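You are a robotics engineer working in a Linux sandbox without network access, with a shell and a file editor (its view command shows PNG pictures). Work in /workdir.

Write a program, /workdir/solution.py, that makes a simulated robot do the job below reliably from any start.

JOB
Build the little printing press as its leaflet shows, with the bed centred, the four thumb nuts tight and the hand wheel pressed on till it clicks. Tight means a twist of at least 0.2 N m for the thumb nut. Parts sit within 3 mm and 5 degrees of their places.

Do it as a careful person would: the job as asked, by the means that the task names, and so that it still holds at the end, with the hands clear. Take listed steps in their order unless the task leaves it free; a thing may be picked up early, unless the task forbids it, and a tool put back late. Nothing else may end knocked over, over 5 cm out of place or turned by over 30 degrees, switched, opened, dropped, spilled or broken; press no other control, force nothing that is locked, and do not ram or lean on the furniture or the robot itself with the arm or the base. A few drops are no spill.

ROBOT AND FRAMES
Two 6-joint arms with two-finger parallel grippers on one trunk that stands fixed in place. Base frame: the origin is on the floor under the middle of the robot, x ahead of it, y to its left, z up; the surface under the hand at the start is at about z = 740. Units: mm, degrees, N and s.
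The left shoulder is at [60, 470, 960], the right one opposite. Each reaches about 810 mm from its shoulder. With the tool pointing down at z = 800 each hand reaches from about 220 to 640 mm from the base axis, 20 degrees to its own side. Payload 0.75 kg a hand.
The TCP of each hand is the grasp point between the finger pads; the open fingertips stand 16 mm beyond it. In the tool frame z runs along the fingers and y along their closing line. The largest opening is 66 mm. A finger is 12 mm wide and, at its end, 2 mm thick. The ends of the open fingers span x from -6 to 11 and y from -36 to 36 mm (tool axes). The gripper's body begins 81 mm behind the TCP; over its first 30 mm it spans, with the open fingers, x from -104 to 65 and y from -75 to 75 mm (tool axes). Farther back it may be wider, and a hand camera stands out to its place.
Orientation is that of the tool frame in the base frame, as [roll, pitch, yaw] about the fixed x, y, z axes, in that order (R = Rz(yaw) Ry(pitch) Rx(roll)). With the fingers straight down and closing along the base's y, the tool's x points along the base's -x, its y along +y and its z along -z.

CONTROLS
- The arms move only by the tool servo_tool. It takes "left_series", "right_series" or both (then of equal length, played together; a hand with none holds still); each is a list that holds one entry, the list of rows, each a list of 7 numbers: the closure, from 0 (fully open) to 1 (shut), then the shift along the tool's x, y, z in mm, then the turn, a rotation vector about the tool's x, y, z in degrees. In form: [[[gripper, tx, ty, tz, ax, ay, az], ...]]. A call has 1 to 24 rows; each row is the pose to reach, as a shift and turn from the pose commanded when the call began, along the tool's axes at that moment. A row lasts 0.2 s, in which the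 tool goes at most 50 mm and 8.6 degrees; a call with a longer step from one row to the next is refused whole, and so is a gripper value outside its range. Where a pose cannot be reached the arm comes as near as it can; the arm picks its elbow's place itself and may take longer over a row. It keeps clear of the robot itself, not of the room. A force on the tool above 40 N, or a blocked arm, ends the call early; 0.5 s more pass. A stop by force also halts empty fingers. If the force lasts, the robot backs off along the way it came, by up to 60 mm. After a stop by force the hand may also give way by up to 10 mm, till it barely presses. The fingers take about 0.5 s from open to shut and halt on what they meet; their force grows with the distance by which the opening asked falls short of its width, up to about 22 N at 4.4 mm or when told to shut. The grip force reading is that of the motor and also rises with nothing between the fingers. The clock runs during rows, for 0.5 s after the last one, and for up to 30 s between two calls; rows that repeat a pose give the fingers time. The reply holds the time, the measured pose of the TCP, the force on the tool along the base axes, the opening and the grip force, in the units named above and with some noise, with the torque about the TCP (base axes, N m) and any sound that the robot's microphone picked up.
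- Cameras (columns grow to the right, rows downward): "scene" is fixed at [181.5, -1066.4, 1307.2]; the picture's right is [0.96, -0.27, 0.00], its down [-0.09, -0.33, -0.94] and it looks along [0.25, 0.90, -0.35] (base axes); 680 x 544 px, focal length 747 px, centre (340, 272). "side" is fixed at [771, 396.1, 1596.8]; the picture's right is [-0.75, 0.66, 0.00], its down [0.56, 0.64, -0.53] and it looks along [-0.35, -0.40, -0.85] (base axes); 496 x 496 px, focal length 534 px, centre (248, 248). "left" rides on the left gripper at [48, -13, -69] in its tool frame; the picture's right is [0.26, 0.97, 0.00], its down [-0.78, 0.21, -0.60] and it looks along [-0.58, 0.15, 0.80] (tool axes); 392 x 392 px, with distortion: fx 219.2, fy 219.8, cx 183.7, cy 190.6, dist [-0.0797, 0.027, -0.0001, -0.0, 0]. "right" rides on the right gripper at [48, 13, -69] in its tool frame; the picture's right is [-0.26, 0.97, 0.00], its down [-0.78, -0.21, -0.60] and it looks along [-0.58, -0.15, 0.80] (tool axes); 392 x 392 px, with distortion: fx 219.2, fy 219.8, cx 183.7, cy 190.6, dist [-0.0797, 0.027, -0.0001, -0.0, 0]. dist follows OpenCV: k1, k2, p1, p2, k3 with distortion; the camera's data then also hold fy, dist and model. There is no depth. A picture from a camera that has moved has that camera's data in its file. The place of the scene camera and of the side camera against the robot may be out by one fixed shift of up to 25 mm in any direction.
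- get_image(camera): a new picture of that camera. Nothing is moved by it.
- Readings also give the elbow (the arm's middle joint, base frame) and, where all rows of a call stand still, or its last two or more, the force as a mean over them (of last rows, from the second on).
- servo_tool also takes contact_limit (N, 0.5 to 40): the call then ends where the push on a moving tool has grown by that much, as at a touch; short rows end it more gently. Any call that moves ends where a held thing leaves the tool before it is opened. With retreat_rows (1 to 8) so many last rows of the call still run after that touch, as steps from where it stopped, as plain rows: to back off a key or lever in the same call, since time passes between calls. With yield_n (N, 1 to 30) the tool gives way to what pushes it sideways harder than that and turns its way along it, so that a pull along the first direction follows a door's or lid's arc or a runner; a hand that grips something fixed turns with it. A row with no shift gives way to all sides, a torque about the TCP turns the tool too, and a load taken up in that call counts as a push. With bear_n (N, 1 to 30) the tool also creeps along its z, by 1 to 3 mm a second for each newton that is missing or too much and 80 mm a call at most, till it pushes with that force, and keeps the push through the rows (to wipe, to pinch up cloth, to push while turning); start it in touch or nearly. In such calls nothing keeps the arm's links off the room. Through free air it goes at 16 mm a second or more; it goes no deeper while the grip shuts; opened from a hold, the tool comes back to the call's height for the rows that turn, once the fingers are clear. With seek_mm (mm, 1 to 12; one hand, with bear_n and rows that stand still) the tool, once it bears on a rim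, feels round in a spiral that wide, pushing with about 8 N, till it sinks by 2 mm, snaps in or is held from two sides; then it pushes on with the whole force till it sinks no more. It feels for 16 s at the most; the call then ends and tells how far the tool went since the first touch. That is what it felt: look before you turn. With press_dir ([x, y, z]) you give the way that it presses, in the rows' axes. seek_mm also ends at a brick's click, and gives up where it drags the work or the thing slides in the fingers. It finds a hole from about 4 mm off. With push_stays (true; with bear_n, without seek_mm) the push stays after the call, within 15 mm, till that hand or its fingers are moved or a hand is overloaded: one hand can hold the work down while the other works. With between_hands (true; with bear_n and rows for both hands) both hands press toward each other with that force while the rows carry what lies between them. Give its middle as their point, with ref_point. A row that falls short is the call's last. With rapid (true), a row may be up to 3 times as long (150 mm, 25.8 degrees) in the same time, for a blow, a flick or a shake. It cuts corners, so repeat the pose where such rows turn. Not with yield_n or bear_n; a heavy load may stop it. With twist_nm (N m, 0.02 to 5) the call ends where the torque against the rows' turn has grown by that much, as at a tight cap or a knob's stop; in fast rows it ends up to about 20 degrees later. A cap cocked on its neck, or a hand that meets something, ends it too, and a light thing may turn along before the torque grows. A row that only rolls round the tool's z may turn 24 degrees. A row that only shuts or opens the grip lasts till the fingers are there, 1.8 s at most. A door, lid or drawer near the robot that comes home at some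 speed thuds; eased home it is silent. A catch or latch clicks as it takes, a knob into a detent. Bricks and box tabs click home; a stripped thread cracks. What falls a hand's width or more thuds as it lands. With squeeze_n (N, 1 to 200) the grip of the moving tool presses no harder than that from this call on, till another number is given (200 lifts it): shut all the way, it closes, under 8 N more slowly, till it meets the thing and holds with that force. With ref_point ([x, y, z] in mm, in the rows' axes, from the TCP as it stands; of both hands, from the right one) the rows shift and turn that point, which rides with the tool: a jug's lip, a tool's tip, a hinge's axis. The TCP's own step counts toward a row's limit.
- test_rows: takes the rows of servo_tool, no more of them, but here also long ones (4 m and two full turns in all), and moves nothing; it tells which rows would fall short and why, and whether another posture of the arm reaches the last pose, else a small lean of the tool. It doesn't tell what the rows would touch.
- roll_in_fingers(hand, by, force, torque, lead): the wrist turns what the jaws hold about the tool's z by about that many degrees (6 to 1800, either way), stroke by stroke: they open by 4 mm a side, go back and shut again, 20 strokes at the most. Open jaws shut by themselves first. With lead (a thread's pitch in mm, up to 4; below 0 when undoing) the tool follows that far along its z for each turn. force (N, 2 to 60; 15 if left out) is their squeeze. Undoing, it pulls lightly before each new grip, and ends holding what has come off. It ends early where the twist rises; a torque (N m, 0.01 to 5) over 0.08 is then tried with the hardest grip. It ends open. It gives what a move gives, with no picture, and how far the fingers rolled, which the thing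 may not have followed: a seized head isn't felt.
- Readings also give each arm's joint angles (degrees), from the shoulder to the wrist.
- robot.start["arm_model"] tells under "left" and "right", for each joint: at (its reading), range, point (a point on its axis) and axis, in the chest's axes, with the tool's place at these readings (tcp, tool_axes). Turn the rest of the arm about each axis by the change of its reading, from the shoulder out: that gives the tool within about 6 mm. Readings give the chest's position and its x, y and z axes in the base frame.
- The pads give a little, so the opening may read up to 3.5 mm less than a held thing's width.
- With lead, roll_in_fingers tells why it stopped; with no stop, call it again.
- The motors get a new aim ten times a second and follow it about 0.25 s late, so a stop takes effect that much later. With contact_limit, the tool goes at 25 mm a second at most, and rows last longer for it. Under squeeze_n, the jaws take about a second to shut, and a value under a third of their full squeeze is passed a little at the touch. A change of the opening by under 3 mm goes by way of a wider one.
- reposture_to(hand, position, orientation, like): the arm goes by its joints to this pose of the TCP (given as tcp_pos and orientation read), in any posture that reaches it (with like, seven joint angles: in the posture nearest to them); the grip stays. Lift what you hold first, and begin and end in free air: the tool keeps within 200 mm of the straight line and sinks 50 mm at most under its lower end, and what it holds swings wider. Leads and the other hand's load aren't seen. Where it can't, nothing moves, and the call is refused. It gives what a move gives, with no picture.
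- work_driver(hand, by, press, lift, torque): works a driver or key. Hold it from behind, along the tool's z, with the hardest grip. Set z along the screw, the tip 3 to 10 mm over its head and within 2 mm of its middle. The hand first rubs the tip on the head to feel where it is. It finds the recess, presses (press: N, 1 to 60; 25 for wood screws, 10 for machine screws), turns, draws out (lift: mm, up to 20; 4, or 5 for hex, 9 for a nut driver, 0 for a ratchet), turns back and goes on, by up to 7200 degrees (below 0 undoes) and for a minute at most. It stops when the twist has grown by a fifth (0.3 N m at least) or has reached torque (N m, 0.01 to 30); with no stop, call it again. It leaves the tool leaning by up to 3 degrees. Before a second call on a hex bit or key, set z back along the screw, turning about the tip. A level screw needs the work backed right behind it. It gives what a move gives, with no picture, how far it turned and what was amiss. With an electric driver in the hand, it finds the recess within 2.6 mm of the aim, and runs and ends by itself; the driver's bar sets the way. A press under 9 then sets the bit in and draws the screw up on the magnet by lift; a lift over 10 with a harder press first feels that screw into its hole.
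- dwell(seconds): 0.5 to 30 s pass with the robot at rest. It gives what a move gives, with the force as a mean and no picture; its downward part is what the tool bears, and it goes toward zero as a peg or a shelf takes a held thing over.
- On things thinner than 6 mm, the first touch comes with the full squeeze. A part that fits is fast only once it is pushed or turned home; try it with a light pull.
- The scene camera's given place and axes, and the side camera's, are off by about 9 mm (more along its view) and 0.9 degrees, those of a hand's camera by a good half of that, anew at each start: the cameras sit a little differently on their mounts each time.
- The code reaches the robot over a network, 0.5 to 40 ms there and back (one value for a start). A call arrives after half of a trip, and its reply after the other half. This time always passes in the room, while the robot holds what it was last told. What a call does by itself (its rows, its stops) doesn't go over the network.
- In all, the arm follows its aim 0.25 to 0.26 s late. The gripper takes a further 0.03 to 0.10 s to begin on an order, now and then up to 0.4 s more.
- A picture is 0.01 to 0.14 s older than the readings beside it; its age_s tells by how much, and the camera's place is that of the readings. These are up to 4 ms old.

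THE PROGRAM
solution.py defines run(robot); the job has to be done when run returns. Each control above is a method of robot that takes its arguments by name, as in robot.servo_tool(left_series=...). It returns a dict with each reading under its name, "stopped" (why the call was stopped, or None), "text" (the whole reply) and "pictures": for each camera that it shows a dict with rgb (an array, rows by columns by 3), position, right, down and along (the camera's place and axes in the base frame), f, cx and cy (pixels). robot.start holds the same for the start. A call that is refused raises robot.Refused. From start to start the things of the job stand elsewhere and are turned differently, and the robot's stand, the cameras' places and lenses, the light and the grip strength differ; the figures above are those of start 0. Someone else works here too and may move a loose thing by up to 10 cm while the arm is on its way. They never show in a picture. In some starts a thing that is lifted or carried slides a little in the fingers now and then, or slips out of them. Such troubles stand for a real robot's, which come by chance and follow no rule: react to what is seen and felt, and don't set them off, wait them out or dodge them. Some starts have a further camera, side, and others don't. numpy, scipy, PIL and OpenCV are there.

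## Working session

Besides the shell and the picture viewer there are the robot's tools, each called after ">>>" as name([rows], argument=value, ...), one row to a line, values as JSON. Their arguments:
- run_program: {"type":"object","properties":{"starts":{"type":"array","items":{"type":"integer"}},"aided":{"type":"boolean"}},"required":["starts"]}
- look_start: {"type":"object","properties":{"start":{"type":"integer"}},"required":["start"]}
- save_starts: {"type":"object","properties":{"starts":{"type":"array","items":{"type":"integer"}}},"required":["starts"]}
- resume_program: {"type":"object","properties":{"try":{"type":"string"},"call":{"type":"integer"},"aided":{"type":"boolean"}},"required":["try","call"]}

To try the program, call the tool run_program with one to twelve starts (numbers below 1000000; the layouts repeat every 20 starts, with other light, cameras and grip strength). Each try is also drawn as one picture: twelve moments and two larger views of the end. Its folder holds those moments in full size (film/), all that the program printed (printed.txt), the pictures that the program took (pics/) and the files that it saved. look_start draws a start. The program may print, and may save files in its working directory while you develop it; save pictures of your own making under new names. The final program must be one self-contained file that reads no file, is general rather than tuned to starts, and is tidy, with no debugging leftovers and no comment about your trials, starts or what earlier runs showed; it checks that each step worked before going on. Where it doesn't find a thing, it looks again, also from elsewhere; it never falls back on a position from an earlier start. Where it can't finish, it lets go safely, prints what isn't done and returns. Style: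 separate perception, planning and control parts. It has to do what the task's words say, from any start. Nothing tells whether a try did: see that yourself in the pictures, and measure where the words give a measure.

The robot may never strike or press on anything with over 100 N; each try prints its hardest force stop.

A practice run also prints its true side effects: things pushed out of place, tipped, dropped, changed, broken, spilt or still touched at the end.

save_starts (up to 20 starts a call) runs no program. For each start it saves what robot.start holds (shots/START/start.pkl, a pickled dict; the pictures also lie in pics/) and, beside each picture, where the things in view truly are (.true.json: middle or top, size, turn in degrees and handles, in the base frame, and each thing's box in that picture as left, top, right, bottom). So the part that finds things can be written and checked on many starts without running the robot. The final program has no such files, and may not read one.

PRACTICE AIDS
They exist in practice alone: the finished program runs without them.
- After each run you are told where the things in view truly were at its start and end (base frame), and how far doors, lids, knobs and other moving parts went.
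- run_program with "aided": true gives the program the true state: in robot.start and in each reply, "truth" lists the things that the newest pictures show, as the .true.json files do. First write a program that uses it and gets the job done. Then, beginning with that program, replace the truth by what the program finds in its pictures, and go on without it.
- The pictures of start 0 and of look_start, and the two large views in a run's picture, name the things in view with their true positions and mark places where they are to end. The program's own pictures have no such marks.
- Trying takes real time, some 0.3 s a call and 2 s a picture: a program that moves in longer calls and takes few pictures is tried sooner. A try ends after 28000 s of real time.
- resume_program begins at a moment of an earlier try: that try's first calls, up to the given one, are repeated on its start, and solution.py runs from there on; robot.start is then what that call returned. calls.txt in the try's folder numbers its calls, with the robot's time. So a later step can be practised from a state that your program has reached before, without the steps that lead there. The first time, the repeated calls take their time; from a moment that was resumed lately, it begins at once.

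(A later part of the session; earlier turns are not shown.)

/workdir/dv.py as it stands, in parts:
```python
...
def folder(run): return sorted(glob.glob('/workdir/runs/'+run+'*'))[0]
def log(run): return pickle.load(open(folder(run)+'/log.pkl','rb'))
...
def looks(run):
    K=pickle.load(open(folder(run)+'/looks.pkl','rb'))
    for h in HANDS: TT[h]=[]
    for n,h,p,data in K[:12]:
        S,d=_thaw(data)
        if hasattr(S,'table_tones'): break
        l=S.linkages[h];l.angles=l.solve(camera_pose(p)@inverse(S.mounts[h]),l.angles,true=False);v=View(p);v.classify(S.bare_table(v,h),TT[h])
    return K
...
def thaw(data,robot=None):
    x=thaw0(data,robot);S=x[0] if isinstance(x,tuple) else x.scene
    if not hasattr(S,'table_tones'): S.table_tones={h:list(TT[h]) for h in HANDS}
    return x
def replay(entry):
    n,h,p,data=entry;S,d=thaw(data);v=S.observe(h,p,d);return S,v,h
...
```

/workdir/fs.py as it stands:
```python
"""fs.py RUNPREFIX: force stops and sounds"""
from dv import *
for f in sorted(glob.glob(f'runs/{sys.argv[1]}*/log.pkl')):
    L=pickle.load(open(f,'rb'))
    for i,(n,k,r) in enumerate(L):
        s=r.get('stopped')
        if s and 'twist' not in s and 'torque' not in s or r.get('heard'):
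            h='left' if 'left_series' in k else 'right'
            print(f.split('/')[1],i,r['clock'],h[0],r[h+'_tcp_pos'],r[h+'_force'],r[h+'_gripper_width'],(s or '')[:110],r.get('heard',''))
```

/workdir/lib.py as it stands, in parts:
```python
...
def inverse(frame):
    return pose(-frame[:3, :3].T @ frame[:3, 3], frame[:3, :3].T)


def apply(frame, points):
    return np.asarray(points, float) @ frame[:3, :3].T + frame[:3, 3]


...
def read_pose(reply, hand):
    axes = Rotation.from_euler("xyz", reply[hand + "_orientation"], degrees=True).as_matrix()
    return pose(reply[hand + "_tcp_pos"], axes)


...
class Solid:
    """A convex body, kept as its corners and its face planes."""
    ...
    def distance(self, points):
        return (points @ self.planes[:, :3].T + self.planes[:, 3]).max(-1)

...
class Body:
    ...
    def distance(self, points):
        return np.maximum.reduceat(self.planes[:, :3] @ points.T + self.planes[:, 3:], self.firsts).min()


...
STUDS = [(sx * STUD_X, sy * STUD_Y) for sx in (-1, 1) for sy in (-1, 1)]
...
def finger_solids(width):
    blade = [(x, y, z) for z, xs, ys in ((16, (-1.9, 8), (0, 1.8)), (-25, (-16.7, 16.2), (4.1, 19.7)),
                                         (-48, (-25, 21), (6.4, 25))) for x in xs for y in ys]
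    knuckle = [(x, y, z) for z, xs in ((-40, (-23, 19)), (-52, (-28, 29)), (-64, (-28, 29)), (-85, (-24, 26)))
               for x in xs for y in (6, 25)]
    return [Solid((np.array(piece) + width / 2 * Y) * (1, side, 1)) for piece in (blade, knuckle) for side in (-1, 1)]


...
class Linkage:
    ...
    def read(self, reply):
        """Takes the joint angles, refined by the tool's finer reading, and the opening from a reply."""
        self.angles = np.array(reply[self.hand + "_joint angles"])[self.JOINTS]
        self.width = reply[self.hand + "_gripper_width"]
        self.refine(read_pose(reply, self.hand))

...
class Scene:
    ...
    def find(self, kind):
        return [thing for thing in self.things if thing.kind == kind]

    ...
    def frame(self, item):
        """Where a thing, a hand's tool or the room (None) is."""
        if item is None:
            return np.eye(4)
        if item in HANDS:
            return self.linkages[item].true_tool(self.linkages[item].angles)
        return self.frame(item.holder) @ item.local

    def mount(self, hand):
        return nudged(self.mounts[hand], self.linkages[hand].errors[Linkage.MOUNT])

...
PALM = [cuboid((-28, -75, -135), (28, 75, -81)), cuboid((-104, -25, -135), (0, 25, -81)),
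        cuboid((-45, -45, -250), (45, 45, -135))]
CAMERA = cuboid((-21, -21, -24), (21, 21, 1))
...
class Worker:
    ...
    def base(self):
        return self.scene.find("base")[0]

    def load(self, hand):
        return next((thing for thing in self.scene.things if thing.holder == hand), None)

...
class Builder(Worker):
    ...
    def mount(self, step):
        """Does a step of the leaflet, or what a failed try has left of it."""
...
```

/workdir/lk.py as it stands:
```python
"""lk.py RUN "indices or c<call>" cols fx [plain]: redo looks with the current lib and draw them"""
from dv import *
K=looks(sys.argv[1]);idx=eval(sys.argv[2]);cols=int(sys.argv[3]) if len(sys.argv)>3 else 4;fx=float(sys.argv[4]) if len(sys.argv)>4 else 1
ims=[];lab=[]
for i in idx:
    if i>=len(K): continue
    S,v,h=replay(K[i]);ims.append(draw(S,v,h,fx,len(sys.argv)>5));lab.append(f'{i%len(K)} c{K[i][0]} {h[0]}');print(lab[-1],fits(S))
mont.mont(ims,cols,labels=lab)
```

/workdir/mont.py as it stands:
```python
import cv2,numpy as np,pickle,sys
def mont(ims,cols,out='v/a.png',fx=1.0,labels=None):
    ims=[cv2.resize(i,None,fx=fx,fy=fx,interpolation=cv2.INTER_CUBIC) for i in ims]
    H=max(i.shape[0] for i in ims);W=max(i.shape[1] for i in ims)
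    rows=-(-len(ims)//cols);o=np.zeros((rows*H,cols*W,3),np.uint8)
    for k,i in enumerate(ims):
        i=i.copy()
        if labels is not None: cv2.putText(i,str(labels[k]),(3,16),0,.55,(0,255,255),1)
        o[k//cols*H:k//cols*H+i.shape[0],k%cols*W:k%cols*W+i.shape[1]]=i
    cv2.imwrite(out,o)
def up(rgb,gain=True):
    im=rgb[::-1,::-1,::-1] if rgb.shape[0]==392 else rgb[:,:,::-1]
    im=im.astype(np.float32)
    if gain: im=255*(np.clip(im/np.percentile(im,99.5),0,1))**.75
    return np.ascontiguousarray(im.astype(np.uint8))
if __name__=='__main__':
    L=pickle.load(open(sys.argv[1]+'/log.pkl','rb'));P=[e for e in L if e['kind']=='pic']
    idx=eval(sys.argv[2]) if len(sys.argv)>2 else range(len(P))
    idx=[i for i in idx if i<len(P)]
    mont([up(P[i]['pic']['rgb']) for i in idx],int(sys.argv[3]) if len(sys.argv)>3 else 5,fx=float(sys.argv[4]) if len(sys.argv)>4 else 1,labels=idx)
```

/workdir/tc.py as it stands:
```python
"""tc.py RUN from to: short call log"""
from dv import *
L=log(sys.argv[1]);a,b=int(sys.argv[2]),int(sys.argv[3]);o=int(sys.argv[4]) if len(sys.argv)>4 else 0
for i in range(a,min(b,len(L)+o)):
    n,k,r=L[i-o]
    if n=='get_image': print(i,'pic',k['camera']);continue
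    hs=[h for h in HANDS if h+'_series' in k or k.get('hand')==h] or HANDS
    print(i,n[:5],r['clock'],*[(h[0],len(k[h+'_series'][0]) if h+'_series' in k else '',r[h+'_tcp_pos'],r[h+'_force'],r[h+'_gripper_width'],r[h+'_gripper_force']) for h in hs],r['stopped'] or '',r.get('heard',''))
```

View /workdir/v/a.png

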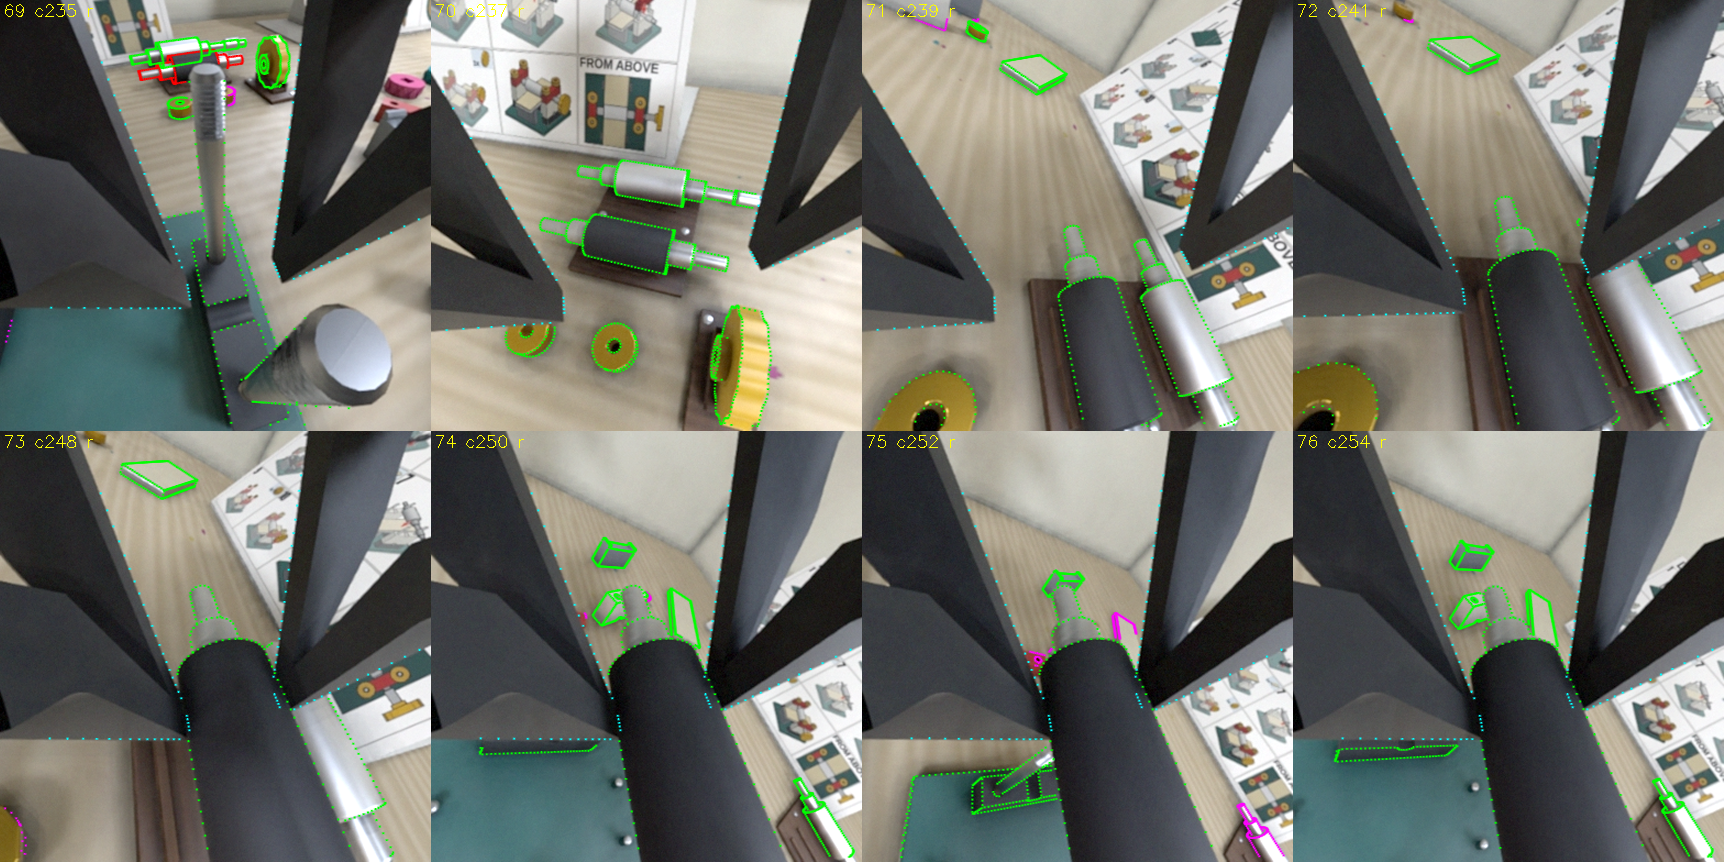

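```bash
cd /workdir; cat > z.py <<'E'
from dv import *
def report(run,look,calls):
    K=looks(run);L=log(run)
    S,v,h=replay(K[look]);base=S.find('base')[0];B=S.frame(base)
    for c in calls:
        r=L[c][2];S.linkages[h].read(r);T=S.frame(h)
        pts=apply(inverse(T)@B,base.shape.skeleton)
        parts=dict(zip(['f1','f2','k1','k2','rail','box','neck','cam'],finger_solids(r[h+'_gripper_width'])+PALM+[Solid(apply(S.mounts[h],CAMERA.corners))]))
        tops=apply(inverse(T)@B,[(x,y,122) for x,y in STUDS])
        print(c,r[h+'_force'],'z',T[:3,2].round(2).tolist(),{k:round(float(s.distance(pts).min()),1) for k,s in parts.items() if s.distance(pts).min()<15},'tops',tops.round().tolist())
K=looks('024_start69')
i=[j for j,e in enumerate(K) if e[0] in(261,262)];print(i)
report('024_start69',i[0],[261,263,264,265,268,269])
K=looks('024_start76');i=[j for j,e in enumerate(K) if 170<e[0]<200];print([(j,K[j][0]) for j in i])
E
python z.py; grep -h "pick right black roller" -A7 runs/024_start76/notes.txt
```

```text
[80]
261 [0.6, 8.3, 7.6] z [0.59, -0.1, -0.8] {'f1': 12.3, 'f2': 14.9, 'k1': 11.6, 'cam': 7.9} tops [[-39.0, -7.0, -50.0], [-40.0, -52.0, -17.0], [81.0, -10.0, -51.0], [80.0, -55.0, -18.0]]
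263 [2.8, 5.9, 11.5] z [0.59, -0.08, -0.8] {'f1': 9.5, 'f2': 14.3, 'k1': 8.5, 'k2': 13.9, 'cam': 6.7} tops [[-37.0, -11.0, -52.0], [-36.0, -55.0, -19.0], [83.0, -9.0, -56.0], [84.0, -54.0, -22.0]]
264 [2.2, 0.2, 11.6] z [0.59, -0.09, -0.8] {'f1': 7.3, 'k1': 6.6, 'cam': 5.5} tops [[-38.0, -15.0, -57.0], [-36.0, -60.0, -23.0], [82.0, -10.0, -59.0], [84.0, -55.0, -25.0]]
265 [3.0, -1.4, 14.0] z [0.59, -0.1, -0.8] {'f1': 7.5, 'k1': 6.6, 'cam': 6.4} tops [[-38.0, -16.0, -57.0], [-36.0, -60.0, -24.0], [82.0, -11.0, -59.0], [84.0, -56.0, -25.0]]
268 [7.7, 16.6, 12.8] z [0.59, -0.08, -0.8] {'f1': 9.6, 'f2': 14.1, 'k1': 5.6, 'cam': 7.3} tops [[-38.0, -17.0, -61.0], [-36.0, -62.0, -28.0], [82.0, -15.0, -64.0], [84.0, -60.0, -31.0]]
269 [14.2, 31.0, 1.3] z [0.59, -0.08, -0.8] {'f1': 8.8, 'k1': 9.1, 'cam': 7.4} tops [[-41.0, -14.0, -58.0], [-41.0, -59.0, -25.0], [79.0, -17.0, -62.0], [79.0, -62.0, -29.0]]
[(46, 174), (47, 185), (48, 188), (49, 190), (50, 194), (51, 196), (52, 198)]
pick right black roller [ 622.4 -147.2  761. ] tilt 30 32 34.5 243.9
peck black roller [0. 0.] [-0.  -0.4 11.5  0.3  0.4  0.1]
   slide 6.5 None [ 2.3  1.   6.8  0.1 -0.3  0.1] [-3.5, -14.6, 2.0]
   slide 2.3 0.3 [-1.3 -1.2  1.9 -0.   0.1  0. ] [-1.8, -4.6, 2.0]
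   slide -2.1 -0.1 [-2.3 -0.5  0.8  0.2  0.2  0.1] [-3.4, -6.6, 5.2]
peck black roller [0. 0.] [-0.5 -0.1 10.6  0.4  0.1  0.1]
   slide 6.5 None [-0.6  1.3  7.5 -0.   0.4  0. ] [-1.8, -10.4, 2.7]
   slide 3.0 1.0 [-0.9 -1.5  4.   0.2  0.5 -0.2] [-1.6, -8.4, 2.5]
```

```bash
cd /workdir; cat > z.py <<'E'
from dv import *
for s in sys.argv[1].split():
    run=('023' if int(s)<68 else '024')+'_start'+s
    K=pickle.load(open(folder(run)+'/looks.pkl','rb'));L=log(run);out=[]
    for j in range(14,min(len(K)-1,170)):
        S,d=thaw(K[j+1][3]);h=K[j][1]
        if not S.find('base'): continue
        base=S.find('base')[0];B=S.frame(base)
        tops=apply(B,[(x+4*np.cos(a),y+4*np.sin(a),z) for x,y in STUDS for a in np.arange(8)*np.pi/4 for z in (122,116,110)])
        for c in range(K[j][0]+1,K[j+1][0]):
            r=L[c][2]
            if h+'_series' not in L[c][1]: continue
            T=read_pose(r,h)
            if np.linalg.norm(T[:2,3]-B[:2,3])>120 or T[2,3]>840: continue
            S.linkages[h].read(r);T=S.frame(h)
            p0=apply(inverse(T@S.mounts[h]),tops);p1=apply(inverse(T@S.mount(h)),tops)
            g0,g1=CAMERA.distance(p0),CAMERA.distance(p1)
            if min(g0.min(),g1.min())<13: out.append((round(g0.min(),1),round(g1.min(),1),c,h[0],p0[g0.argmin()].round().tolist(),r[h+'_force'][2],[t.kind for t in S.things if t.holder==h]))
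    out.sort();print(s,len(out))
    for o in out[:30:10]: print('   ',*o)
E
OMP_NUM_THREADS=1 python z.py "60 61 62 63 64 65 66 67 68" > /tmp/o1 & OMP_NUM_THREADS=1 python z.py "69 70 71 72 73 74 75 76 77" > /tmp/o2; wait; cat /tmp/o1 /tmp/o2
```

```text
60 14
    2.6 2.4 162 r [-9.0, 16.0, 4.0] 0.6 []
    6.9 7.5 185 r [-28.0, -1.0, 2.0] 3.5 []
61 16
    0.6 6.2 182 r [-9.0, 20.0, 2.0] 0.5 []
    4.8 7.2 199 r [-24.0, -9.0, 6.0] 3.0 []
62 18
    0.1 2.5 204 r [-9.0, 18.0, 1.0] 3.6 []
    8.0 7.2 224 r [-29.0, -27.0, -1.0] 1.3 []
63 0
64 22
    1.5 0.6 169 r [-8.0, 19.0, 3.0] 5.7 []
    5.6 3.6 189 r [-26.0, -5.0, 7.0] 2.6 []
    7.7 15.9 120 l [9.0, 26.0, 9.0] 6.9 ['saddle']
65 44
    1.9 13.8 164 r [-8.0, 16.0, 3.0] -0.3 []
    8.1 19.9 181 r [-24.0, -4.0, 9.0] 3.2 ['black roller']
    11.0 21.3 521 r [-32.0, -15.0, 11.0] 21.3 ['rest']
66 17
    0.6 -1.9 167 r [-7.0, 19.0, 2.0] 4.2 []
    5.8 9.6 193 r [-27.0, -2.0, 5.0] 3.3 []
67 15
    3.0 -5.6 185 l [10.0, 15.0, 4.0] 2.8 []
    7.3 11.8 243 r [-28.0, 0.0, -0.0] 3.9 []
68 15
    1.0 3.1 108 l [9.0, 19.0, 2.0] -0.5 []
    7.3 10.1 154 r [-28.0, 2.0, 7.0] 2.7 []
69 132
    -0.6 -12.1 233 r [-10.0, 18.0, 0.0] 2.5 []
    5.9 10.8 269 r [-26.0, -27.0, -1.0] 1.3 ['black roller']
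    7.5 9.6 482 r [-29.0, -4.0, 4.0] 3.3 []
70 13
    2.1 4.2 131 l [11.0, 15.0, 3.0] 3.5 []
    7.0 9.4 182 r [-28.0, -1.0, 3.0] 3.2 []
71 122
    1.7 2.2 360 r [-23.0, -2.0, 3.0] 2.9 ['black roller']
    4.2 4.6 258 r [-25.0, 6.0, 5.0] 3.1 ['black roller']
    4.8 5.3 226 r [-26.0, -4.0, 6.0] -7.6 ['black roller']
72 20
    -0.0 -1.4 200 r [-10.0, 20.0, 1.0] 4.1 []
    6.4 5.0 220 r [-27.0, -3.0, 7.0] 2.1 []
73 17
    1.3 3.5 197 r [-8.0, 17.0, 2.0] -0.1 []
    5.3 6.8 217 r [-26.0, 0.0, 5.0] 2.4 []
74 14
    1.4 3.9 163 r [-8.0, 18.0, 2.0] 3.2 []
    8.9 5.6 185 r [-30.0, -2.0, 5.0] 1.5 []
75 129
    2.5 -4.5 174 r [-7.0, 18.0, 3.0] 5.3 []
    5.0 -0.6 207 r [-24.0, -7.0, 6.0] 1.9 ['black roller']
    5.3 -0.0 297 r [-26.0, 1.0, 5.0] 3.4 ['black roller']
76 22
    0.2 -1.2 150 r [-6.0, 16.0, 1.0] 3.8 []
    6.1 5.0 179 r [-26.0, -2.0, 7.0] 0.7 []
    7.7 6.2 173 r [-25.0, -5.0, 9.0] -11.2 ['black roller']
77 27
    2.8 6.9 124 r [-8.0, 18.0, 4.0] -0.8 []
    4.8 4.9 143 r [-26.0, -3.0, 4.0] 2.5 ['black roller']
    8.2 4.9 160 r [-29.0, -1.0, 2.0] 8.8 []
```

```bash
cd /workdir; python lk.py 024_start69 "[80,81,82,86,87,88]" 3 1.4
```

```text
80 c262 r clamp:1.00/0.83 spacer:0.67/0.28 bed:0.97/0.46 rest:0.77/0.47 nut:0.66/0.79
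81 c271 r clamp:0.73/0.68 spacer:0.71/0.33 bed:0.95/0.49 rest:0.80/0.57
82 c273 r base:0.84/0.67 nut:0.90/0.87 clamp:0.77/0.50 spacer:0.86/0.56 rest:0.79/0.51 saddle*:0.92/0.57
86 c281 r base:0.86/0.75 saddle*:0.91/0.45
87 c283 r spacer:0.84/0.31 bed:0.61/0.39 rest:0.65/0.36 silver:0.72/0.22 saddle*:0.95/0.59
88 c285 r base:0.92/0.74 saddle*:0.80/0.42
```

View /workdir/v/a.png

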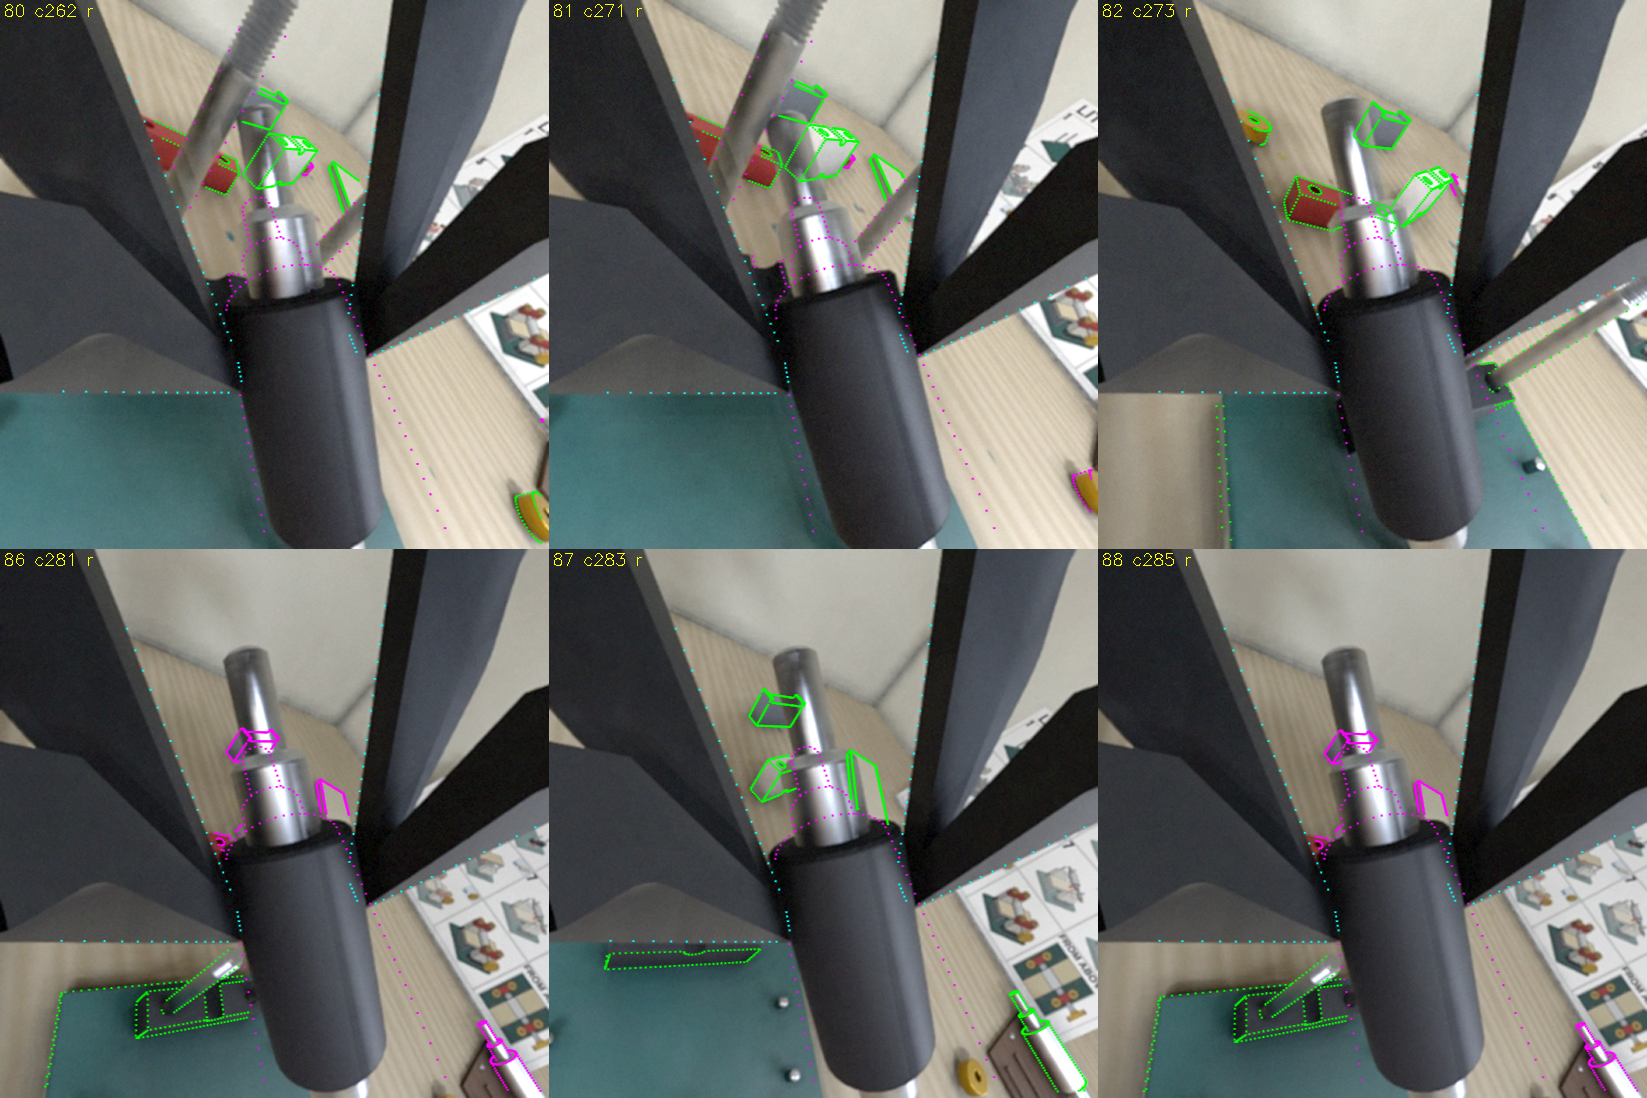

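```bash
cd /workdir; python tc.py 024_start72 640 680 | cut -c1-230; grep -n "TROUBLE" -B12 -A6 runs/024_start72/notes.txt | cut -c1-170
```

```text
640 servo 884.6 ('l', 16, [301.9, 85.9, 867.2], [-0.4, 0.7, 0.6], 42.3, 0.0)  
641 pic left
642 servo 885.8 ('l', 1, [304.3, 83.8, 867.0], [-0.7, 2.0, -0.1], 42.3, 0.0)  
643 servo 886.6 ('l', 1, [304.0, 85.8, 867.2], [-2.8, 5.4, -2.7], 42.3, 0.0)  
644 servo 887.3 ('l', 1, [303.8, 86.1, 867.3], [-4.6, 6.9, -2.6], 42.3, 0.1)  
645 servo 888.2 ('l', 1, [303.8, 86.4, 867.9], [-8.5, 13.7, -0.1], 25.4, 24.1)  
646 servo 890.8 ('l', 6, [308.4, 82.5, 867.7], [3.9, -4.9, -2.6], 25.4, 24.4)  
647 servo 896.3 ('l', 23, [302.1, 83.3, 867.8], [5.0, -11.5, 1.9], 25.4, 23.8)  
648 servo 897.6 ('l', 4, [303.1, 85.0, 867.4], [0.2, -1.7, 0.9], 25.4, 24.0)  
649 servo 898.6 ('l', 1, [303.6, 83.4, 867.5], [4.0, -8.4, -1.3], 42.1, 0.0)  
650 servo 902.3 ('l', 16, [305.1, 84.3, 868.1], [4.9, -8.7, -0.2], 42.1, 0.0)  
651 pic left
652 servo 903.8 ('l', 1, [304.6, 84.2, 868.1], [3.7, -4.4, 0.1], 25.4, 24.0)  
653 servo 910.5 ('l', 23, [305.5, 81.5, 868.1], [0.2, -1.9, -0.9], 25.4, 24.2)  
654 servo 916.0 ('l', 19, [304.3, 83.7, 867.8], [-1.1, 0.4, -2.2], 25.5, 23.6)  
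655 servo 917.0 ('l', 1, [304.2, 84.2, 868.0], [-2.1, 0.8, -3.6], 42.5, 0.1)  
656 servo 920.7 ('l', 16, [304.9, 84.5, 868.4], [0.8, -1.6, 0.0], 42.5, 0.0)  
657 pic left
658 servo 922.1 ('l', 1, [305.4, 83.6, 868.6], [-3.0, 4.7, 3.4], 42.5, 0.1)  
659 servo 922.9 ('l', 1, [305.0, 82.9, 867.8], [-0.7, 0.1, 3.1], 42.5, 0.1)  
660 servo 923.7 ('l', 1, [304.0, 86.4, 867.3], [8.4, -15.0, -2.3], 42.5, 0.0)  
661 servo 924.6 ('l', 1, [303.8, 86.4, 867.3], [9.1, -13.7, -0.8], 25.3, 23.9)  
662 servo 932.2 ('l', 23, [304.6, 81.8, 868.0], [5.4, -10.2, -5.8], 25.3, 24.2)  
663 servo 937.5 ('l', 19, [318.5, 88.9, 871.1], [1.3, -1.4, 0.5], 0.0, 18.6) stopped in row 15 (left hand): the held thing left the tool; the commanded pose is now the measured one 
664 servo 938.7 ('l', 1, [317.6, 89.5, 870.9], [-0.6, 0.3, 0.3], 41.8, 0.1)  
665 servo 940.6 ('l', 7, [320.6, 107.6, 870.8], [0.0, 0.6, 0.0], 43.1, 0.1) stopped in row 7 (left hand): the force on the tool passed its limit at 44 N (the readings are from after the stop); the commanded pose is now the measure
666 pic left
667 servo 942.4 ('l', 1, [316.6, 102.4, 870.7], [2.0, -3.2, 5.2], 41.7, 0.2) stopped in row 1 (left hand): the force on the tool passed its limit at 40 N (the readings are from after the stop); the commanded pose is now the measur
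668 servo 943.4 ('l', 1, [302.6, 97.5, 870.3], [-4.9, -1.0, 7.4], 0.2, 18.7)  
669 servo 944.3 ('l', 1, [316.7, 103.8, 870.2], [-0.8, 1.9, 2.3], 30.0, 0.5)  
670 servo 945.5 ('l', 3, [316.1, 102.8, 899.6], [0.7, 0.7, -8.3], 30.1, 0.0)  
671 servo 946.8 ('l', 1, [315.8, 103.0, 899.8], [-1.0, 1.1, 0.5], 42.0, 0.0)  
672 servo 949.1 ('l', 9, [315.6, 100.9, 902.7], [6.5, -9.3, -3.0], 42.0, 0.1)  
673 pic left
674 servo 951.8 ('l', 8, [303.3, 83.2, 867.9], [2.5, -2.2, 4.8], 42.0, 0.0)  
675 servo 952.5 ('l', 1, [304.1, 83.5, 864.9], [0.7, -1.9, 3.6], 42.0, 0.0)  
676 servo 954.0 ('l', 1, [304.5, 83.7, 864.4], [4.5, -8.1, 6.7], 26.0, 23.5)  
677 servo 954.9 ('l', 23, [304.5, 84.0, 864.4], [0.0, 0.2, 1.9], 25.9, 23.3) stopped in row 3 (left hand): the torque grew by the amount asked; the commanded pose is now the measured one 
678 servo 955.9 ('l', 1, [304.9, 83.5, 864.3], [3.9, -6.3, 0.9], 41.9, 0.1)  
679 servo 957.8 ('l', 7, [304.8, 83.8, 864.2], [2.8, -5.6, 0.4], 41.9, 0.1)  
152-peck nut [-0.4  0.5] [-0.4  0.8 20.   0.4 -0.5 -0.1]
153-   slide 14.5 None [-1.  -0.3 16.5 -0.4  0.1  0.2] [-8.1, 12.6, 2.5]
154-   slide 12.0 2.0 [ 0.2  1.5 12.5 -0.1 -0.1  0.1] [1.3, -2.9, 4.9]
155-   slide 8.5 2.5 [-0.1  1.5  8.7  0.1 -0.1  0.1] [2.5, -3.4, 5.0]
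156-seated nut [ 0.1  0.   9.   0.1 -0.  -0. ] [ 95.5  79.2 100. ] 829.8
157-   stroke -163 164 [-0.1 -0.1  8.2] -0.04 25.5 
158-   stroke -167 164 [-0.3 -0.2  6.8] 0.05 25.5 
159-   stroke -169 164 [-0.4 -0.3  5.3] 0.01 25.5 
160-   stroke -171 164 [-0.5 -0.4  4. ] 0.01 25.8 
161-   stroke -168 165 [-0.5 -0.4  2.9] 0.04 25.4 
162-   stroke -165 164 [-0.6 -0.5  1.6] 0.08 25.5 
163-   stroke -166 121 [-0.7 -0.5  0.6] 0.01 0.0 stopped in row 15 (left hand): the held thing left the tool;
164:TROUBLE the fingers did not close on the nut 943.4
165-   stroke -166 -163 [-0.6 -0.4  1.6] -0.14 25.9 stopped in row 3 (left hand): the torque grew by the amount 
166-   wring [0.12, 0.17, 0.28, 0.35, 0.37, 0.2, 0.17] None
167-tight 0.37 [-0.5 -0.4  2.1 -0.5  0.2  0. ] 972.3
168-== 12 nut call 694 clock 972.3 real 1679
169-pick right nut [ 291.3 -319.7  746.7] tilt 0 26 25.2 983.8
170-peck nut [-0.2 -0.5] [-0.1 -0.5 19.1 -0.3 -0.2  0.1]
```

```bash
cd /workdir; cat > z.py <<'E'
from dv import *
R=[];NF={}
for s in sys.argv[1].split():
    run='024_start'+s
    K=pickle.load(open(folder(run)+'/looks.pkl','rb'));L=log(run);out=[]
    for j in range(14,len(K)-1):
        S,d=thaw(K[j+1][3]);h=K[j][1]
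        S0,d0=thaw(K[j][3])
        for t0,t in zip(S0.things,S.things):
            if t0.holder==h and t.holder==h and K[j+1][1]==h: NF.setdefault(t.kind,[]).append((s,j,t.fit is None))
        nuts=[t for t in S.things if t.kind=='nut' and isinstance(t.holder,Thing)]
        if not nuts: continue
        for c in range(K[j][0]+1,K[j+1][0]):
            k,r=L[c][1:]
            if 'squeeze_n' in k:
                S.linkages[h].read(L[c-1][2] if L[c-1][0]!='get_image' else L[c-2][2]);T=S.frame(h)
                n=min(nuts,key=lambda t:np.linalg.norm(S.frame(t)[:3,3]-T[:3,3]));F=S.frame(n)
                e=apply(T,(1,0,16))-F[:3,3]
                if np.linalg.norm(e)<15:
                    out.append(np.r_[e[:2]@T[:2,:2],e[2]+2.8,c-K[j][0]-1])
    out=np.array(out)
    if len(out): print(s,len(out),'mean',out.mean(0),'sd',out.std(0),'maxz',np.sort(out[:,2])[-4:],'minz',out[:,2].min().round(1),'max xy',np.abs(out[:,:2]).max(0))
for k,v in NF.items(): print(k,len(v),[(s,j) for s,j,n in v if n][:25])
E
OMP_NUM_THREADS=1 python z.py "68 69 70 72" > /tmp/o1 & OMP_NUM_THREADS=1 python z.py "73 74 75 76 77" > /tmp/o2; wait; cat /tmp/o1 /tmp/o2
```

```text
68 33 mean [-0.2 -0.   0.8  1.7] sd [0.8 0.6 0.9 1.1] maxz [2.  2.2 2.4 2.6] minz -1.3 max xy [2.1 1.5]
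69 34 mean [0.1 0.1 0.7 1.6] sd [1.  0.6 0.9 1.2] maxz [2.1 2.2 2.5 2.7] minz -1.0 max xy [3.5 1.3]
70 32 mean [-0.1  0.   0.9  1.5] sd [1.1 0.6 1.  1.1] maxz [2.1 2.3 2.3 2.6] minz -1.1 max xy [3.3 1.1]
72 33 mean [ 0.1 -0.1  1.1  2.1] sd [1.  0.6 0.9 1.1] maxz [2.3 2.3 2.5 2.7] minz -1.3 max xy [2.7 1.4]
spacer 20 []
saddle 22 []
black roller 56 [('69', 80), ('69', 81), ('69', 82), ('69', 83), ('69', 84), ('69', 85), ('69', 86), ('69', 87), ('69', 88), ('69', 89), ('69', 90), ('69', 91), ('69', 92), ('69', 93), ('69', 94), ('69', 95), ('69', 96), ('69', 97), ('69', 98), ('69', 99), ('69', 101), ('69', 102), ('69', 103), ('69', 104), ('69', 105)]
rest 23 []
nut 45 []
bed 8 []
silver roller 9 []
clamp 18 []
wheel 23 []
73 34 mean [-0.  -0.1  0.7  1.5] sd [0.9 0.6 0.8 0.9] maxz [1.5 1.6 2.2 2.6] minz -1.2 max xy [2.4 1.3]
74 33 mean [-0.1 -0.1  0.9  1.8] sd [0.7 0.6 0.8 1. ] maxz [2.  2.  2.1 2.5] minz -1.4 max xy [1.6 1.7]
75 33 mean [-0.  -0.2  1.1  1.8] sd [0.9 0.7 1.1 1.1] maxz [2.4 2.5 3.1 3.2] minz -1.9 max xy [3.5 1.7]
76 32 mean [ 0.  -0.   0.8  1.4] sd [1.1 0.5 0.8 1.2] maxz [1.9 2.  2.2 2.4] minz -0.7 max xy [2.6 1.5]
77 33 mean [0.1 0.  1.3 2. ] sd [1.  0.7 1.  1. ] maxz [2.4 2.4 2.5 4.5] minz -0.5 max xy [2.5 1.8]
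spacer 27 []
saddle 31 []
bed 14 []
black roller 31 []
rest 29 []
silver roller 11 [('75', 127), ('77', 83)]
clamp 28 []
nut 62 []
wheel 32 []
```

```bash
cd /workdir; grep -h "seated bed" -B3 runs/02[34]*/notes.txt runs/023*/printed.txt 2>/dev/null | cut -c1-120 | grep -v "^--" | tail -64; ls runs/024_start68; cat t_survey.py tv.py | head -60
```

```text
   slide 4.5 None [-0.1 -0.2  3.3 -0.  -0.  -0.2] [-8.0, 13.6, -0.1]
   slide -1 -1.0 [ 0.7  0.3  0.6  0.1 -0.2 -0.1] [-4.8, 10.0, 1.8]
   slide -3.4 0.6 [ 1.   0.8 -0.5  0.4 -0.1 -0.1] [-0.7, 1.8, 8.5]
seated bed [ 1.   0.4 -0.3  0.2 -0.  -0.1] [99.3 71.6 81.2] 485.0
   slide 4.5 None [-0.3  0.9  6.   0.1 -0.  -0.2] [-1.5, 2.9, 1.7]
   slide 1.5 1.5 [ 0.9 -0.2  2.5  0.3 -0.2 -0.2] [1.6, -2.0, 2.8]
   slide -1.5 2.5 [ 0.8  0.  -0.2  0.4 -0.3  0.1] [-2.2, 4.1, 3.8]
seated bed [ 0.6 -0.4 -0.1  0.  -0.1  0.1] [100.   72.4  79.2] 925.7
   slide 4.5 None [-0.4 -0.2  3.7  0.1  0.3  0. ] [-3.6, 6.2, 1.1]
   slide -0.8 -0.8 [0.3 0.7 0.4 0.2 0.  0. ] [-1.4, 1.8, 3.2]
   slide -3.6 0.4 [ 1.1  1.5  0.3  0.3 -0.2 -0.1] [1.5, -5.9, 10.2]
seated bed [ 0.7  0.6 -0.  -0.  -0.2  0. ] [98.9 70.2 74.3] 452.0
peck bed [0. 0.] [ 0.3  0.5  6.4  0.4  0.3 -0.1]
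   slide 4.5 None [-0.4  0.8  3.7  0.1 -0.   0.2] [-0.6, -1.0, 3.6]
   slide -0.8 -0.8 [-0.2  1.   2.7  0.1 -0.1 -0. ] [-0.7, 2.7, 6.9]
seated bed [ 0.1  0.9  1.1  0.2 -0.2  0. ] [94.9 68.5 78.5] 1140.7
peck bed [0. 0.] [0.1 0.1 7.2 0.8 0.2 0.1]
   slide 4.5 None [-1.6 -2.1  3.3 -0.1  0.4 -0. ] [-9.0, 16.2, -0.6]
   slide -1 -1.0 [-0.9 -0.5 -0.1 -0.1  0.2 -0.1] [-7.3, 12.8, 1.4]
seated bed [-0.4 -0.9 -0.2  0.1  0.1 -0.1] [98.6 74.2 80.6] 559.7
peck bed [0. 0.] [ 0.3  0.4  8.6  0.1 -0.2  0.2]
   slide 4.5 None [-0.8 -1.   0.7 -0.1 -0.1 -0.1] [-5.7, 10.0, -0.5]
   slide -3.3 -1.0 [ 0.4  0.4 -0.1  0.2  0.   0.1] [-8.1, 15.5, 3.5]
seated bed [ 0.7 -0.   0.2  0.2  0.   0.2] [77.2 57.1 79.2] 534.5
peck bed [0. 0.] [ 0.2  0.1  8.9  0.8 -0.3  0.3]
   slide 4.5 None [-1.3 -1.6  3.7 -0.3  0.1 -0.1] [-8.7, 14.2, -0.4]
   slide -0.8 -0.8 [-0.4  0.4 -0.1 -0.1  0.2  0.2] [-8.7, 14.5, 0.9]
seated bed [ 0.2 -0.2 -0.4  0.1 -0.1  0.1] [100.   73.5  77.1] 503.4
   slide 4.5 None [ 0.9  0.5  5.4  0.1 -0.1  0.2] [1.7, -1.3, 3.4]
   slide 0.9 0.9 [-0.1 -0.2  0.4  0.2 -0.1  0. ] [2.7, -3.8, 5.1]
   slide -3.6 0.4 [-0.1 -0.1 -0.   0.2 -0.1  0. ] [-5.6, 9.0, 9.0]
seated bed [-0.  -1.1 -0.3  0.  -0.2  0.1] [100.   68.8  77.8] 707.2
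peck bed [0. 0.] [-0.4  0.2  9.3  0.   0.1  0.2]
   slide 4.5 None [-0.6 -0.6  3.3 -0.3  0.4 -0.2] [0.1, -0.5, 1.3]
   slide -1 -1.0 [ 0.5  0.2  0.2 -0.1 -0.  -0.3] [0.3, -3.4, 3.6]
seated bed [ 0.8 -0.2 -0.3 -0.  -0.3 -0.1] [99.5 68.6 75. ] 451.0
peck bed [0. 0.] [-0.4 -0.9  9.  -0.5 -0.2  0.1]
   slide 4.5 None [-0.2 -0.9  4.1 -0.1  0.2  0. ] [-6.1, 11.3, 1.3]
   slide -0.4 -0.4 [ 0.1 -0.2 -0.6 -0.1  0.4 -0.1] [-7.8, 14.0, 1.6]
seated bed [ 0.3 -1.9 -0.5 -0.  -0.  -0. ] [99.4 71.6 77.8] 492.8
   slide 4.5 None [-0.2  2.9  5.8  0.4 -0.2  0.2] [0.8, -2.3, 2.8]
   slide 1.3 1.3 [ 1.5  1.2  0.7  0.3 -0.3  0.1] [1.9, -1.1, 2.2]
   slide -3.3 0.7 [ 1.3  0.9 -0.2  0.3 -0.3  0. ] [6.0, -9.9, 9.1]
seated bed [ 0.6 -0.1 -0.2  0.1  0.   0.1] [100.   67.6  75. ] 670.6
peck bed [0. 0.] [-0.1 -0.2  8.7 -0.1 -0.2 -0.2]
   slide 4.5 None [-1.   0.5  4.   0.   0.2 -0.1] [-1.6, 2.8, 2.1]
   slide -0.5 -0.5 [-1.6 -0.7 -1.7 -0.3  0.5 -0.1] [-2.6, 5.9, 4.8]
seated bed [-0.3 -1.2 -0.8 -0.2  0.3 -0.1] [100.   66.1  76.4] 574.0
peck bed [0. 0.] [-0.2 -0.3  6.6 -0.5 -0.4 -0. ]
   slide 4.5 None [-1.3  0.4  4.3  0.2 -0.   0.2] [2.1, -2.6, 2.2]
   slide -0.2 -0.2 [-1.3  0.1  0.3 -0.   0.3  0.1] [-8.0, 13.8, 2.3]
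seated bed [-0.7 -0.5 -0.3  0.1  0.1  0.1] [99.4 73.2 80.6] 743.6
   slide 4.5 None [ 0.2  0.5  5.6  0.1 -0.3 -0.1] [-4.2, 7.4, 1.7]
   slide 1.1 1.1 [ 0.8  0.1  2.  -0.  -0.1 -0. ] [-6.4, 12.8, -0.4]
   slide -2.0 2.0 [ 1.2 -0.6 -0.2 -0.1 -0.2  0.1] [3.3, -5.3, 6.7]
seated bed [ 0.6 -0.5  0.3 -0.   0.2  0.1] [99.2 70.5 77.1] 1286.3
   slide 4.5 None [-1.3  1.7  6.1  0.2 -0.2 -0.2] [1.1, -0.8, 2.2]
   slide 1.6 1.6 [ 1.  -1.6  0.9 -0.  -0.1 -0.1] [-7.9, 12.7, 0.9]
   slide -3.1 0.9 [ 1.1  0.7 -0.4  0.2 -0.3 -0. ] [-8.2, 11.7, 3.2]
seated bed [ 0.5 -0.7 -0.2 -0.1 -0.1  0. ] [98.8 68.3 75.7] 556.3
peck bed [0. 0.] [ 0.3  0.4  9.5  0.8 -0.2  0. ]
   slide 4.5 None [ 0.1 -0.6  5.3  0.1 -0.2  0. ] [-5.0, 7.9, 0.5]
   slide 0.8 0.8 [-0.2 -0.4  0.3 -0.2  0.1  0. ] [-7.5, 13.8, 2.5]
seated bed [-0.2 -0.5  0.1 -0.1 -0.2  0.1] [98.6 73.8 75. ] 1063.8
calls.txt
film
film.png
log.pkl
looks.pkl
notes.txt
pics
printed.txt
solution.py
state110.pkl
state139.pkl
state162.pkl
state186.pkl
state208.pkl
state243.pkl
state26.pkl
state284.pkl
state350.pkl
state374.pkl
state405.pkl
state433.pkl
state511.pkl
state615.pkl
state706.pkl
state814.pkl
state83.pkl
state847.pkl
def run(robot):
    robot = Recorder(robot)
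    K = {h: Linkage(robot.start, h) for h in HANDS}
    arms = {h: Arm(robot, h, K) for h in HANDS}
    def go(a, x, y, z, yaw, pitch):
        s = 1 if a.hand == "left" else -1
        q = a.reach(pose((x, s * y, z), downward(s * yaw, pitch)))
        a.sweep([q]); 
        return q
    go(arms["right"], 230, 380, 980, 0, 10)
    for h in HANDS:
        a = arms[h]
        for p in ((340, 110, 930, -15, -5), (450, 110, 930, -20, 0), (550, 220, 910, -5, 0), (480, 300, 920, 0, -5), (340, 300, 930, 0, -10)):
            q = go(a, *p); robot.get_image(camera=h)
        go(a, 230, 380, 980, 0, 10)
    robot.save()
from dv import *
for run in sorted(sum((glob.glob('runs/'+p+'*') for p in sys.argv[1:]),[])):
    K=pickle.load(open(run+'/looks.pkl','rb'))[:12];S,_=thaw(K[0][3]);t0=time.time();L=pickle.load(open(run+'/log.pkl','rb'))
    for n,h,p,d in K:
        for k in S.linkages.values(): k.read(L[n-1][2])
        S.observe(h,p)
    print(run[5:],'%.0fs'%(time.time()-t0),'missing',S.missing(),[t for t in S.things if t.lost],'hints',[(k,p[:2].round()) for k,p in S.hints][:5],'odd',[(t,t.local[:3,3].round()) for t in S.things if t.local[2,2]<.99],[S.frame(t)[:2,3].round() for k in('black roller','silver roller') for t in S.find(k)])
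```

```bash
cd /workdir; python fs.py 024 | cut -c1-200 | grep -v "torque grew" | head -40; grep -h "pick right silver\|TROUBLE" runs/024*/notes.txt | cut -c1-120
```

```text
024_start68 842 1223.7 r [304.5, -79.5, 833.8] [0.1, -4.9, -0.5] 54.8  snap
024_start69 296 466.9 r [313.1, 28.3, 793.1] [-1.2, -3.5, -0.8] 34.7 stopped in row 7 (right hand): the arm was blocked; the commanded pose is now the measured one 
024_start69 675 946.0 r [669.0, -160.7, 770.3] [-7.8, -4.0, 1.0] 37.0 stopped in row 1 (right hand): the force on the tool passed its limit at 46 N (the readings are from after the 
024_start69 1233 1732.5 r [301.5, -104.2, 837.9] [-5.2, -9.5, -6.0] 53.5  snap
024_start70 328 467.7 r [667.3, -148.5, 771.5] [4.1, 1.6, 2.6] 34.3 stopped in row 1 (right hand): the force on the tool passed its limit at 40 N (the readings are from after the 
024_start70 817 1176.5 r [292.9, -96.2, 834.3] [-5.9, -13.0, -6.0] 53.3  snap
024_start71 54 84.0 r [368.6, 14.3, 804.7] [2.1, 3.7, -0.3] 0.2 stopped in row 1 (right hand): the held thing left the tool; the commanded pose is now the measured one 
024_start71 110 185.7 l [433.6, 196.9, 803.4] [-4.5, 2.1, 1.4] 0.1 stopped in row 1 (left hand): the held thing left the tool; the commanded pose is now the measured one 
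024_start72 663 937.5 l [318.5, 88.9, 871.1] [1.3, -1.4, 0.5] 0.0 stopped in row 15 (left hand): the held thing left the tool; the commanded pose is now the measured one 
024_start72 665 940.6 l [320.6, 107.6, 870.8] [0.0, 0.6, 0.0] 43.1 stopped in row 7 (left hand): the force on the tool passed its limit at 44 N (the readings are from after the  
024_start72 667 942.4 l [316.6, 102.4, 870.7] [2.0, -3.2, 5.2] 41.7 stopped in row 1 (left hand): the force on the tool passed its limit at 40 N (the readings are from after the  
024_start72 897 1268.8 r [308.6, -80.7, 834.3] [3.2, 1.1, -2.8] 54.7  snap
024_start73 902 1289.9 r [304.5, -87.5, 834.8] [-4.2, -11.8, -2.0] 54.8  snap
024_start74 372 517.7 r [671.8, -149.2, 778.7] [0.9, 0.0, 6.6] 43.2 stopped in row 1 (right hand): the force on the tool passed its limit at 40 N (the readings are from after the 
024_start74 872 1247.6 r [294.6, -97.6, 838.4] [-6.0, -15.0, -0.2] 53.4  snap
024_start75 560 723.4 r [668.6, -143.5, 777.1] [10.3, 6.2, -0.8] 35.4 stopped in row 1 (right hand): the force on the tool passed its limit at 40 N (the readings are from after the 
024_start75 1011 1412.4 r [284.3, -95.6, 831.6] [3.7, -0.7, -5.3] 53.5  snap
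024_start76 899 1269.6 r [302.5, -99.8, 838.5] [-0.4, -4.9, -5.0] 53.5  snap
024_start77 1035 1486.3 r [305.6, -88.7, 837.5] [-0.4, -7.0, -2.2] 53.3  snap
pick right silver roller [ 674.8 -153.1  761.2] tilt 33 32 33.9 504.5
TROUBLE the rest is not where it was 51.9
TROUBLE the black roller does not go in 630.8
pick right silver roller [ 682.1 -140.4  759.7] tilt 34 32 37.0 946.0
TROUBLE the fingers did not close on the silver roller 946.0
pick right silver roller [ 681.1 -140.6  761. ] tilt 38 32 34.9 970.6
TROUBLE the nut is not where it was 95.0
pick right silver roller [ 687.3 -140.1  760.7] tilt 34 32 34.3 467.7
TROUBLE a part slipped out of the fingers 83.3
TROUBLE a part slipped out of the fingers 185.7
TROUBLE the black roller does not sit at its place 409.9
TROUBLE the black roller does not sit at its place 480.9
TROUBLE the spacer does not go in 908.0
pick right silver roller [ 667.6 -167.3  760.9] tilt 34 32 34.0 1163.0
TROUBLE the silver roller does not sit at its place 1189.5
pick right silver roller [321.7  13.5 825.8] tilt 8 32 30.8 1201.3
TROUBLE the silver roller does not sit at its place 1219.2
pick right silver roller [321.5  13.2 826.1] tilt 8 32 31.2 1231.4
TROUBLE the silver roller does not sit at its place 1250.9
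pick right silver roller [321.6  13.1 825.9] tilt 5 32 30.7 1262.2
TROUBLE the silver roller does not sit at its place 1287.1
pick right silver roller [321.9  13.4 825.8] tilt 8 32 31.0 1298.0
TROUBLE the silver roller does not sit at its place 1317.4
pick right silver roller [321.5  13.4 826.1] tilt 9 32 31.3 1328.3
TROUBLE the clamp does not go in 1689.8
TROUBLE the clamp does not go in 1952.5
TROUBLE the clamp does not go in 2215.3
TROUBLE the clamp does not go in 2479.5
pick right silver roller [ 675.  -156.7  760.9] tilt 34 32 34.5 578.5
TROUBLE the fingers did not close on the nut 943.4
pick right silver roller [ 675.7 -150.   761.4] tilt 33 32 33.8 553.8
TROUBLE the fingers do not get down about the silver roller 517.7
pick right silver roller [ 684.2 -138.5  760. ] tilt 34 32 30.8 528.1
TROUBLE the black roller does not go in 403.6
pick right silver roller [ 687.9 -140.8  760.1] tilt 34 32 35.4 723.4
pick right silver roller [ 687.5 -145.3  760.2] tilt 34 32 33.8 472.1
pick right silver roller [ 680.7 -146.4  760.4] tilt 34 32 34.5 513.1
TROUBLE the left hand has no grasp for the clamp 539.7
```

```bash
cd /workdir; python tm.py "75:126 75:127 75:128 77:82 77:83 77:84" 3 1.3 2>&1 | tail -8; cat tm.py
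```

```text
                 ~~~~~^^^^^^^^^^^^^^^^^^^^^^^^^^^^^^^^^^^
  File "/workdir/dv.py", line 43, in looks
    K=pickle.load(open(folder(run)+'/looks.pkl','rb'))
                       ~~~~~~^^^^^
  File "/workdir/dv.py", line 38, in folder
    def folder(run): return sorted(glob.glob('/workdir/runs/'+run+'*'))[0]
                            ~~~~~~~~~~~~~~~~~~~~~~~~~~~~~~~~~~~~~~~~~~~^^^
IndexError: list index out of range
"""tm.py "start:index ..." cols fx [plain]: looks from several runs"""
from dv import *
ims=[];lab=[];cur=None
for x in sys.argv[1].split():
    s,i=x.split(':')
    if s!=cur: K=looks('023_start'+s if len(s)==2 else s);cur=s
    S,v,h=replay(K[int(i)]);ims.append(draw(S,v,h,float(sys.argv[3]),len(sys.argv)>4));lab.append(x[-9:]);print(x,fits(S))
mont.mont(ims,int(sys.argv[2]),labels=lab)
```

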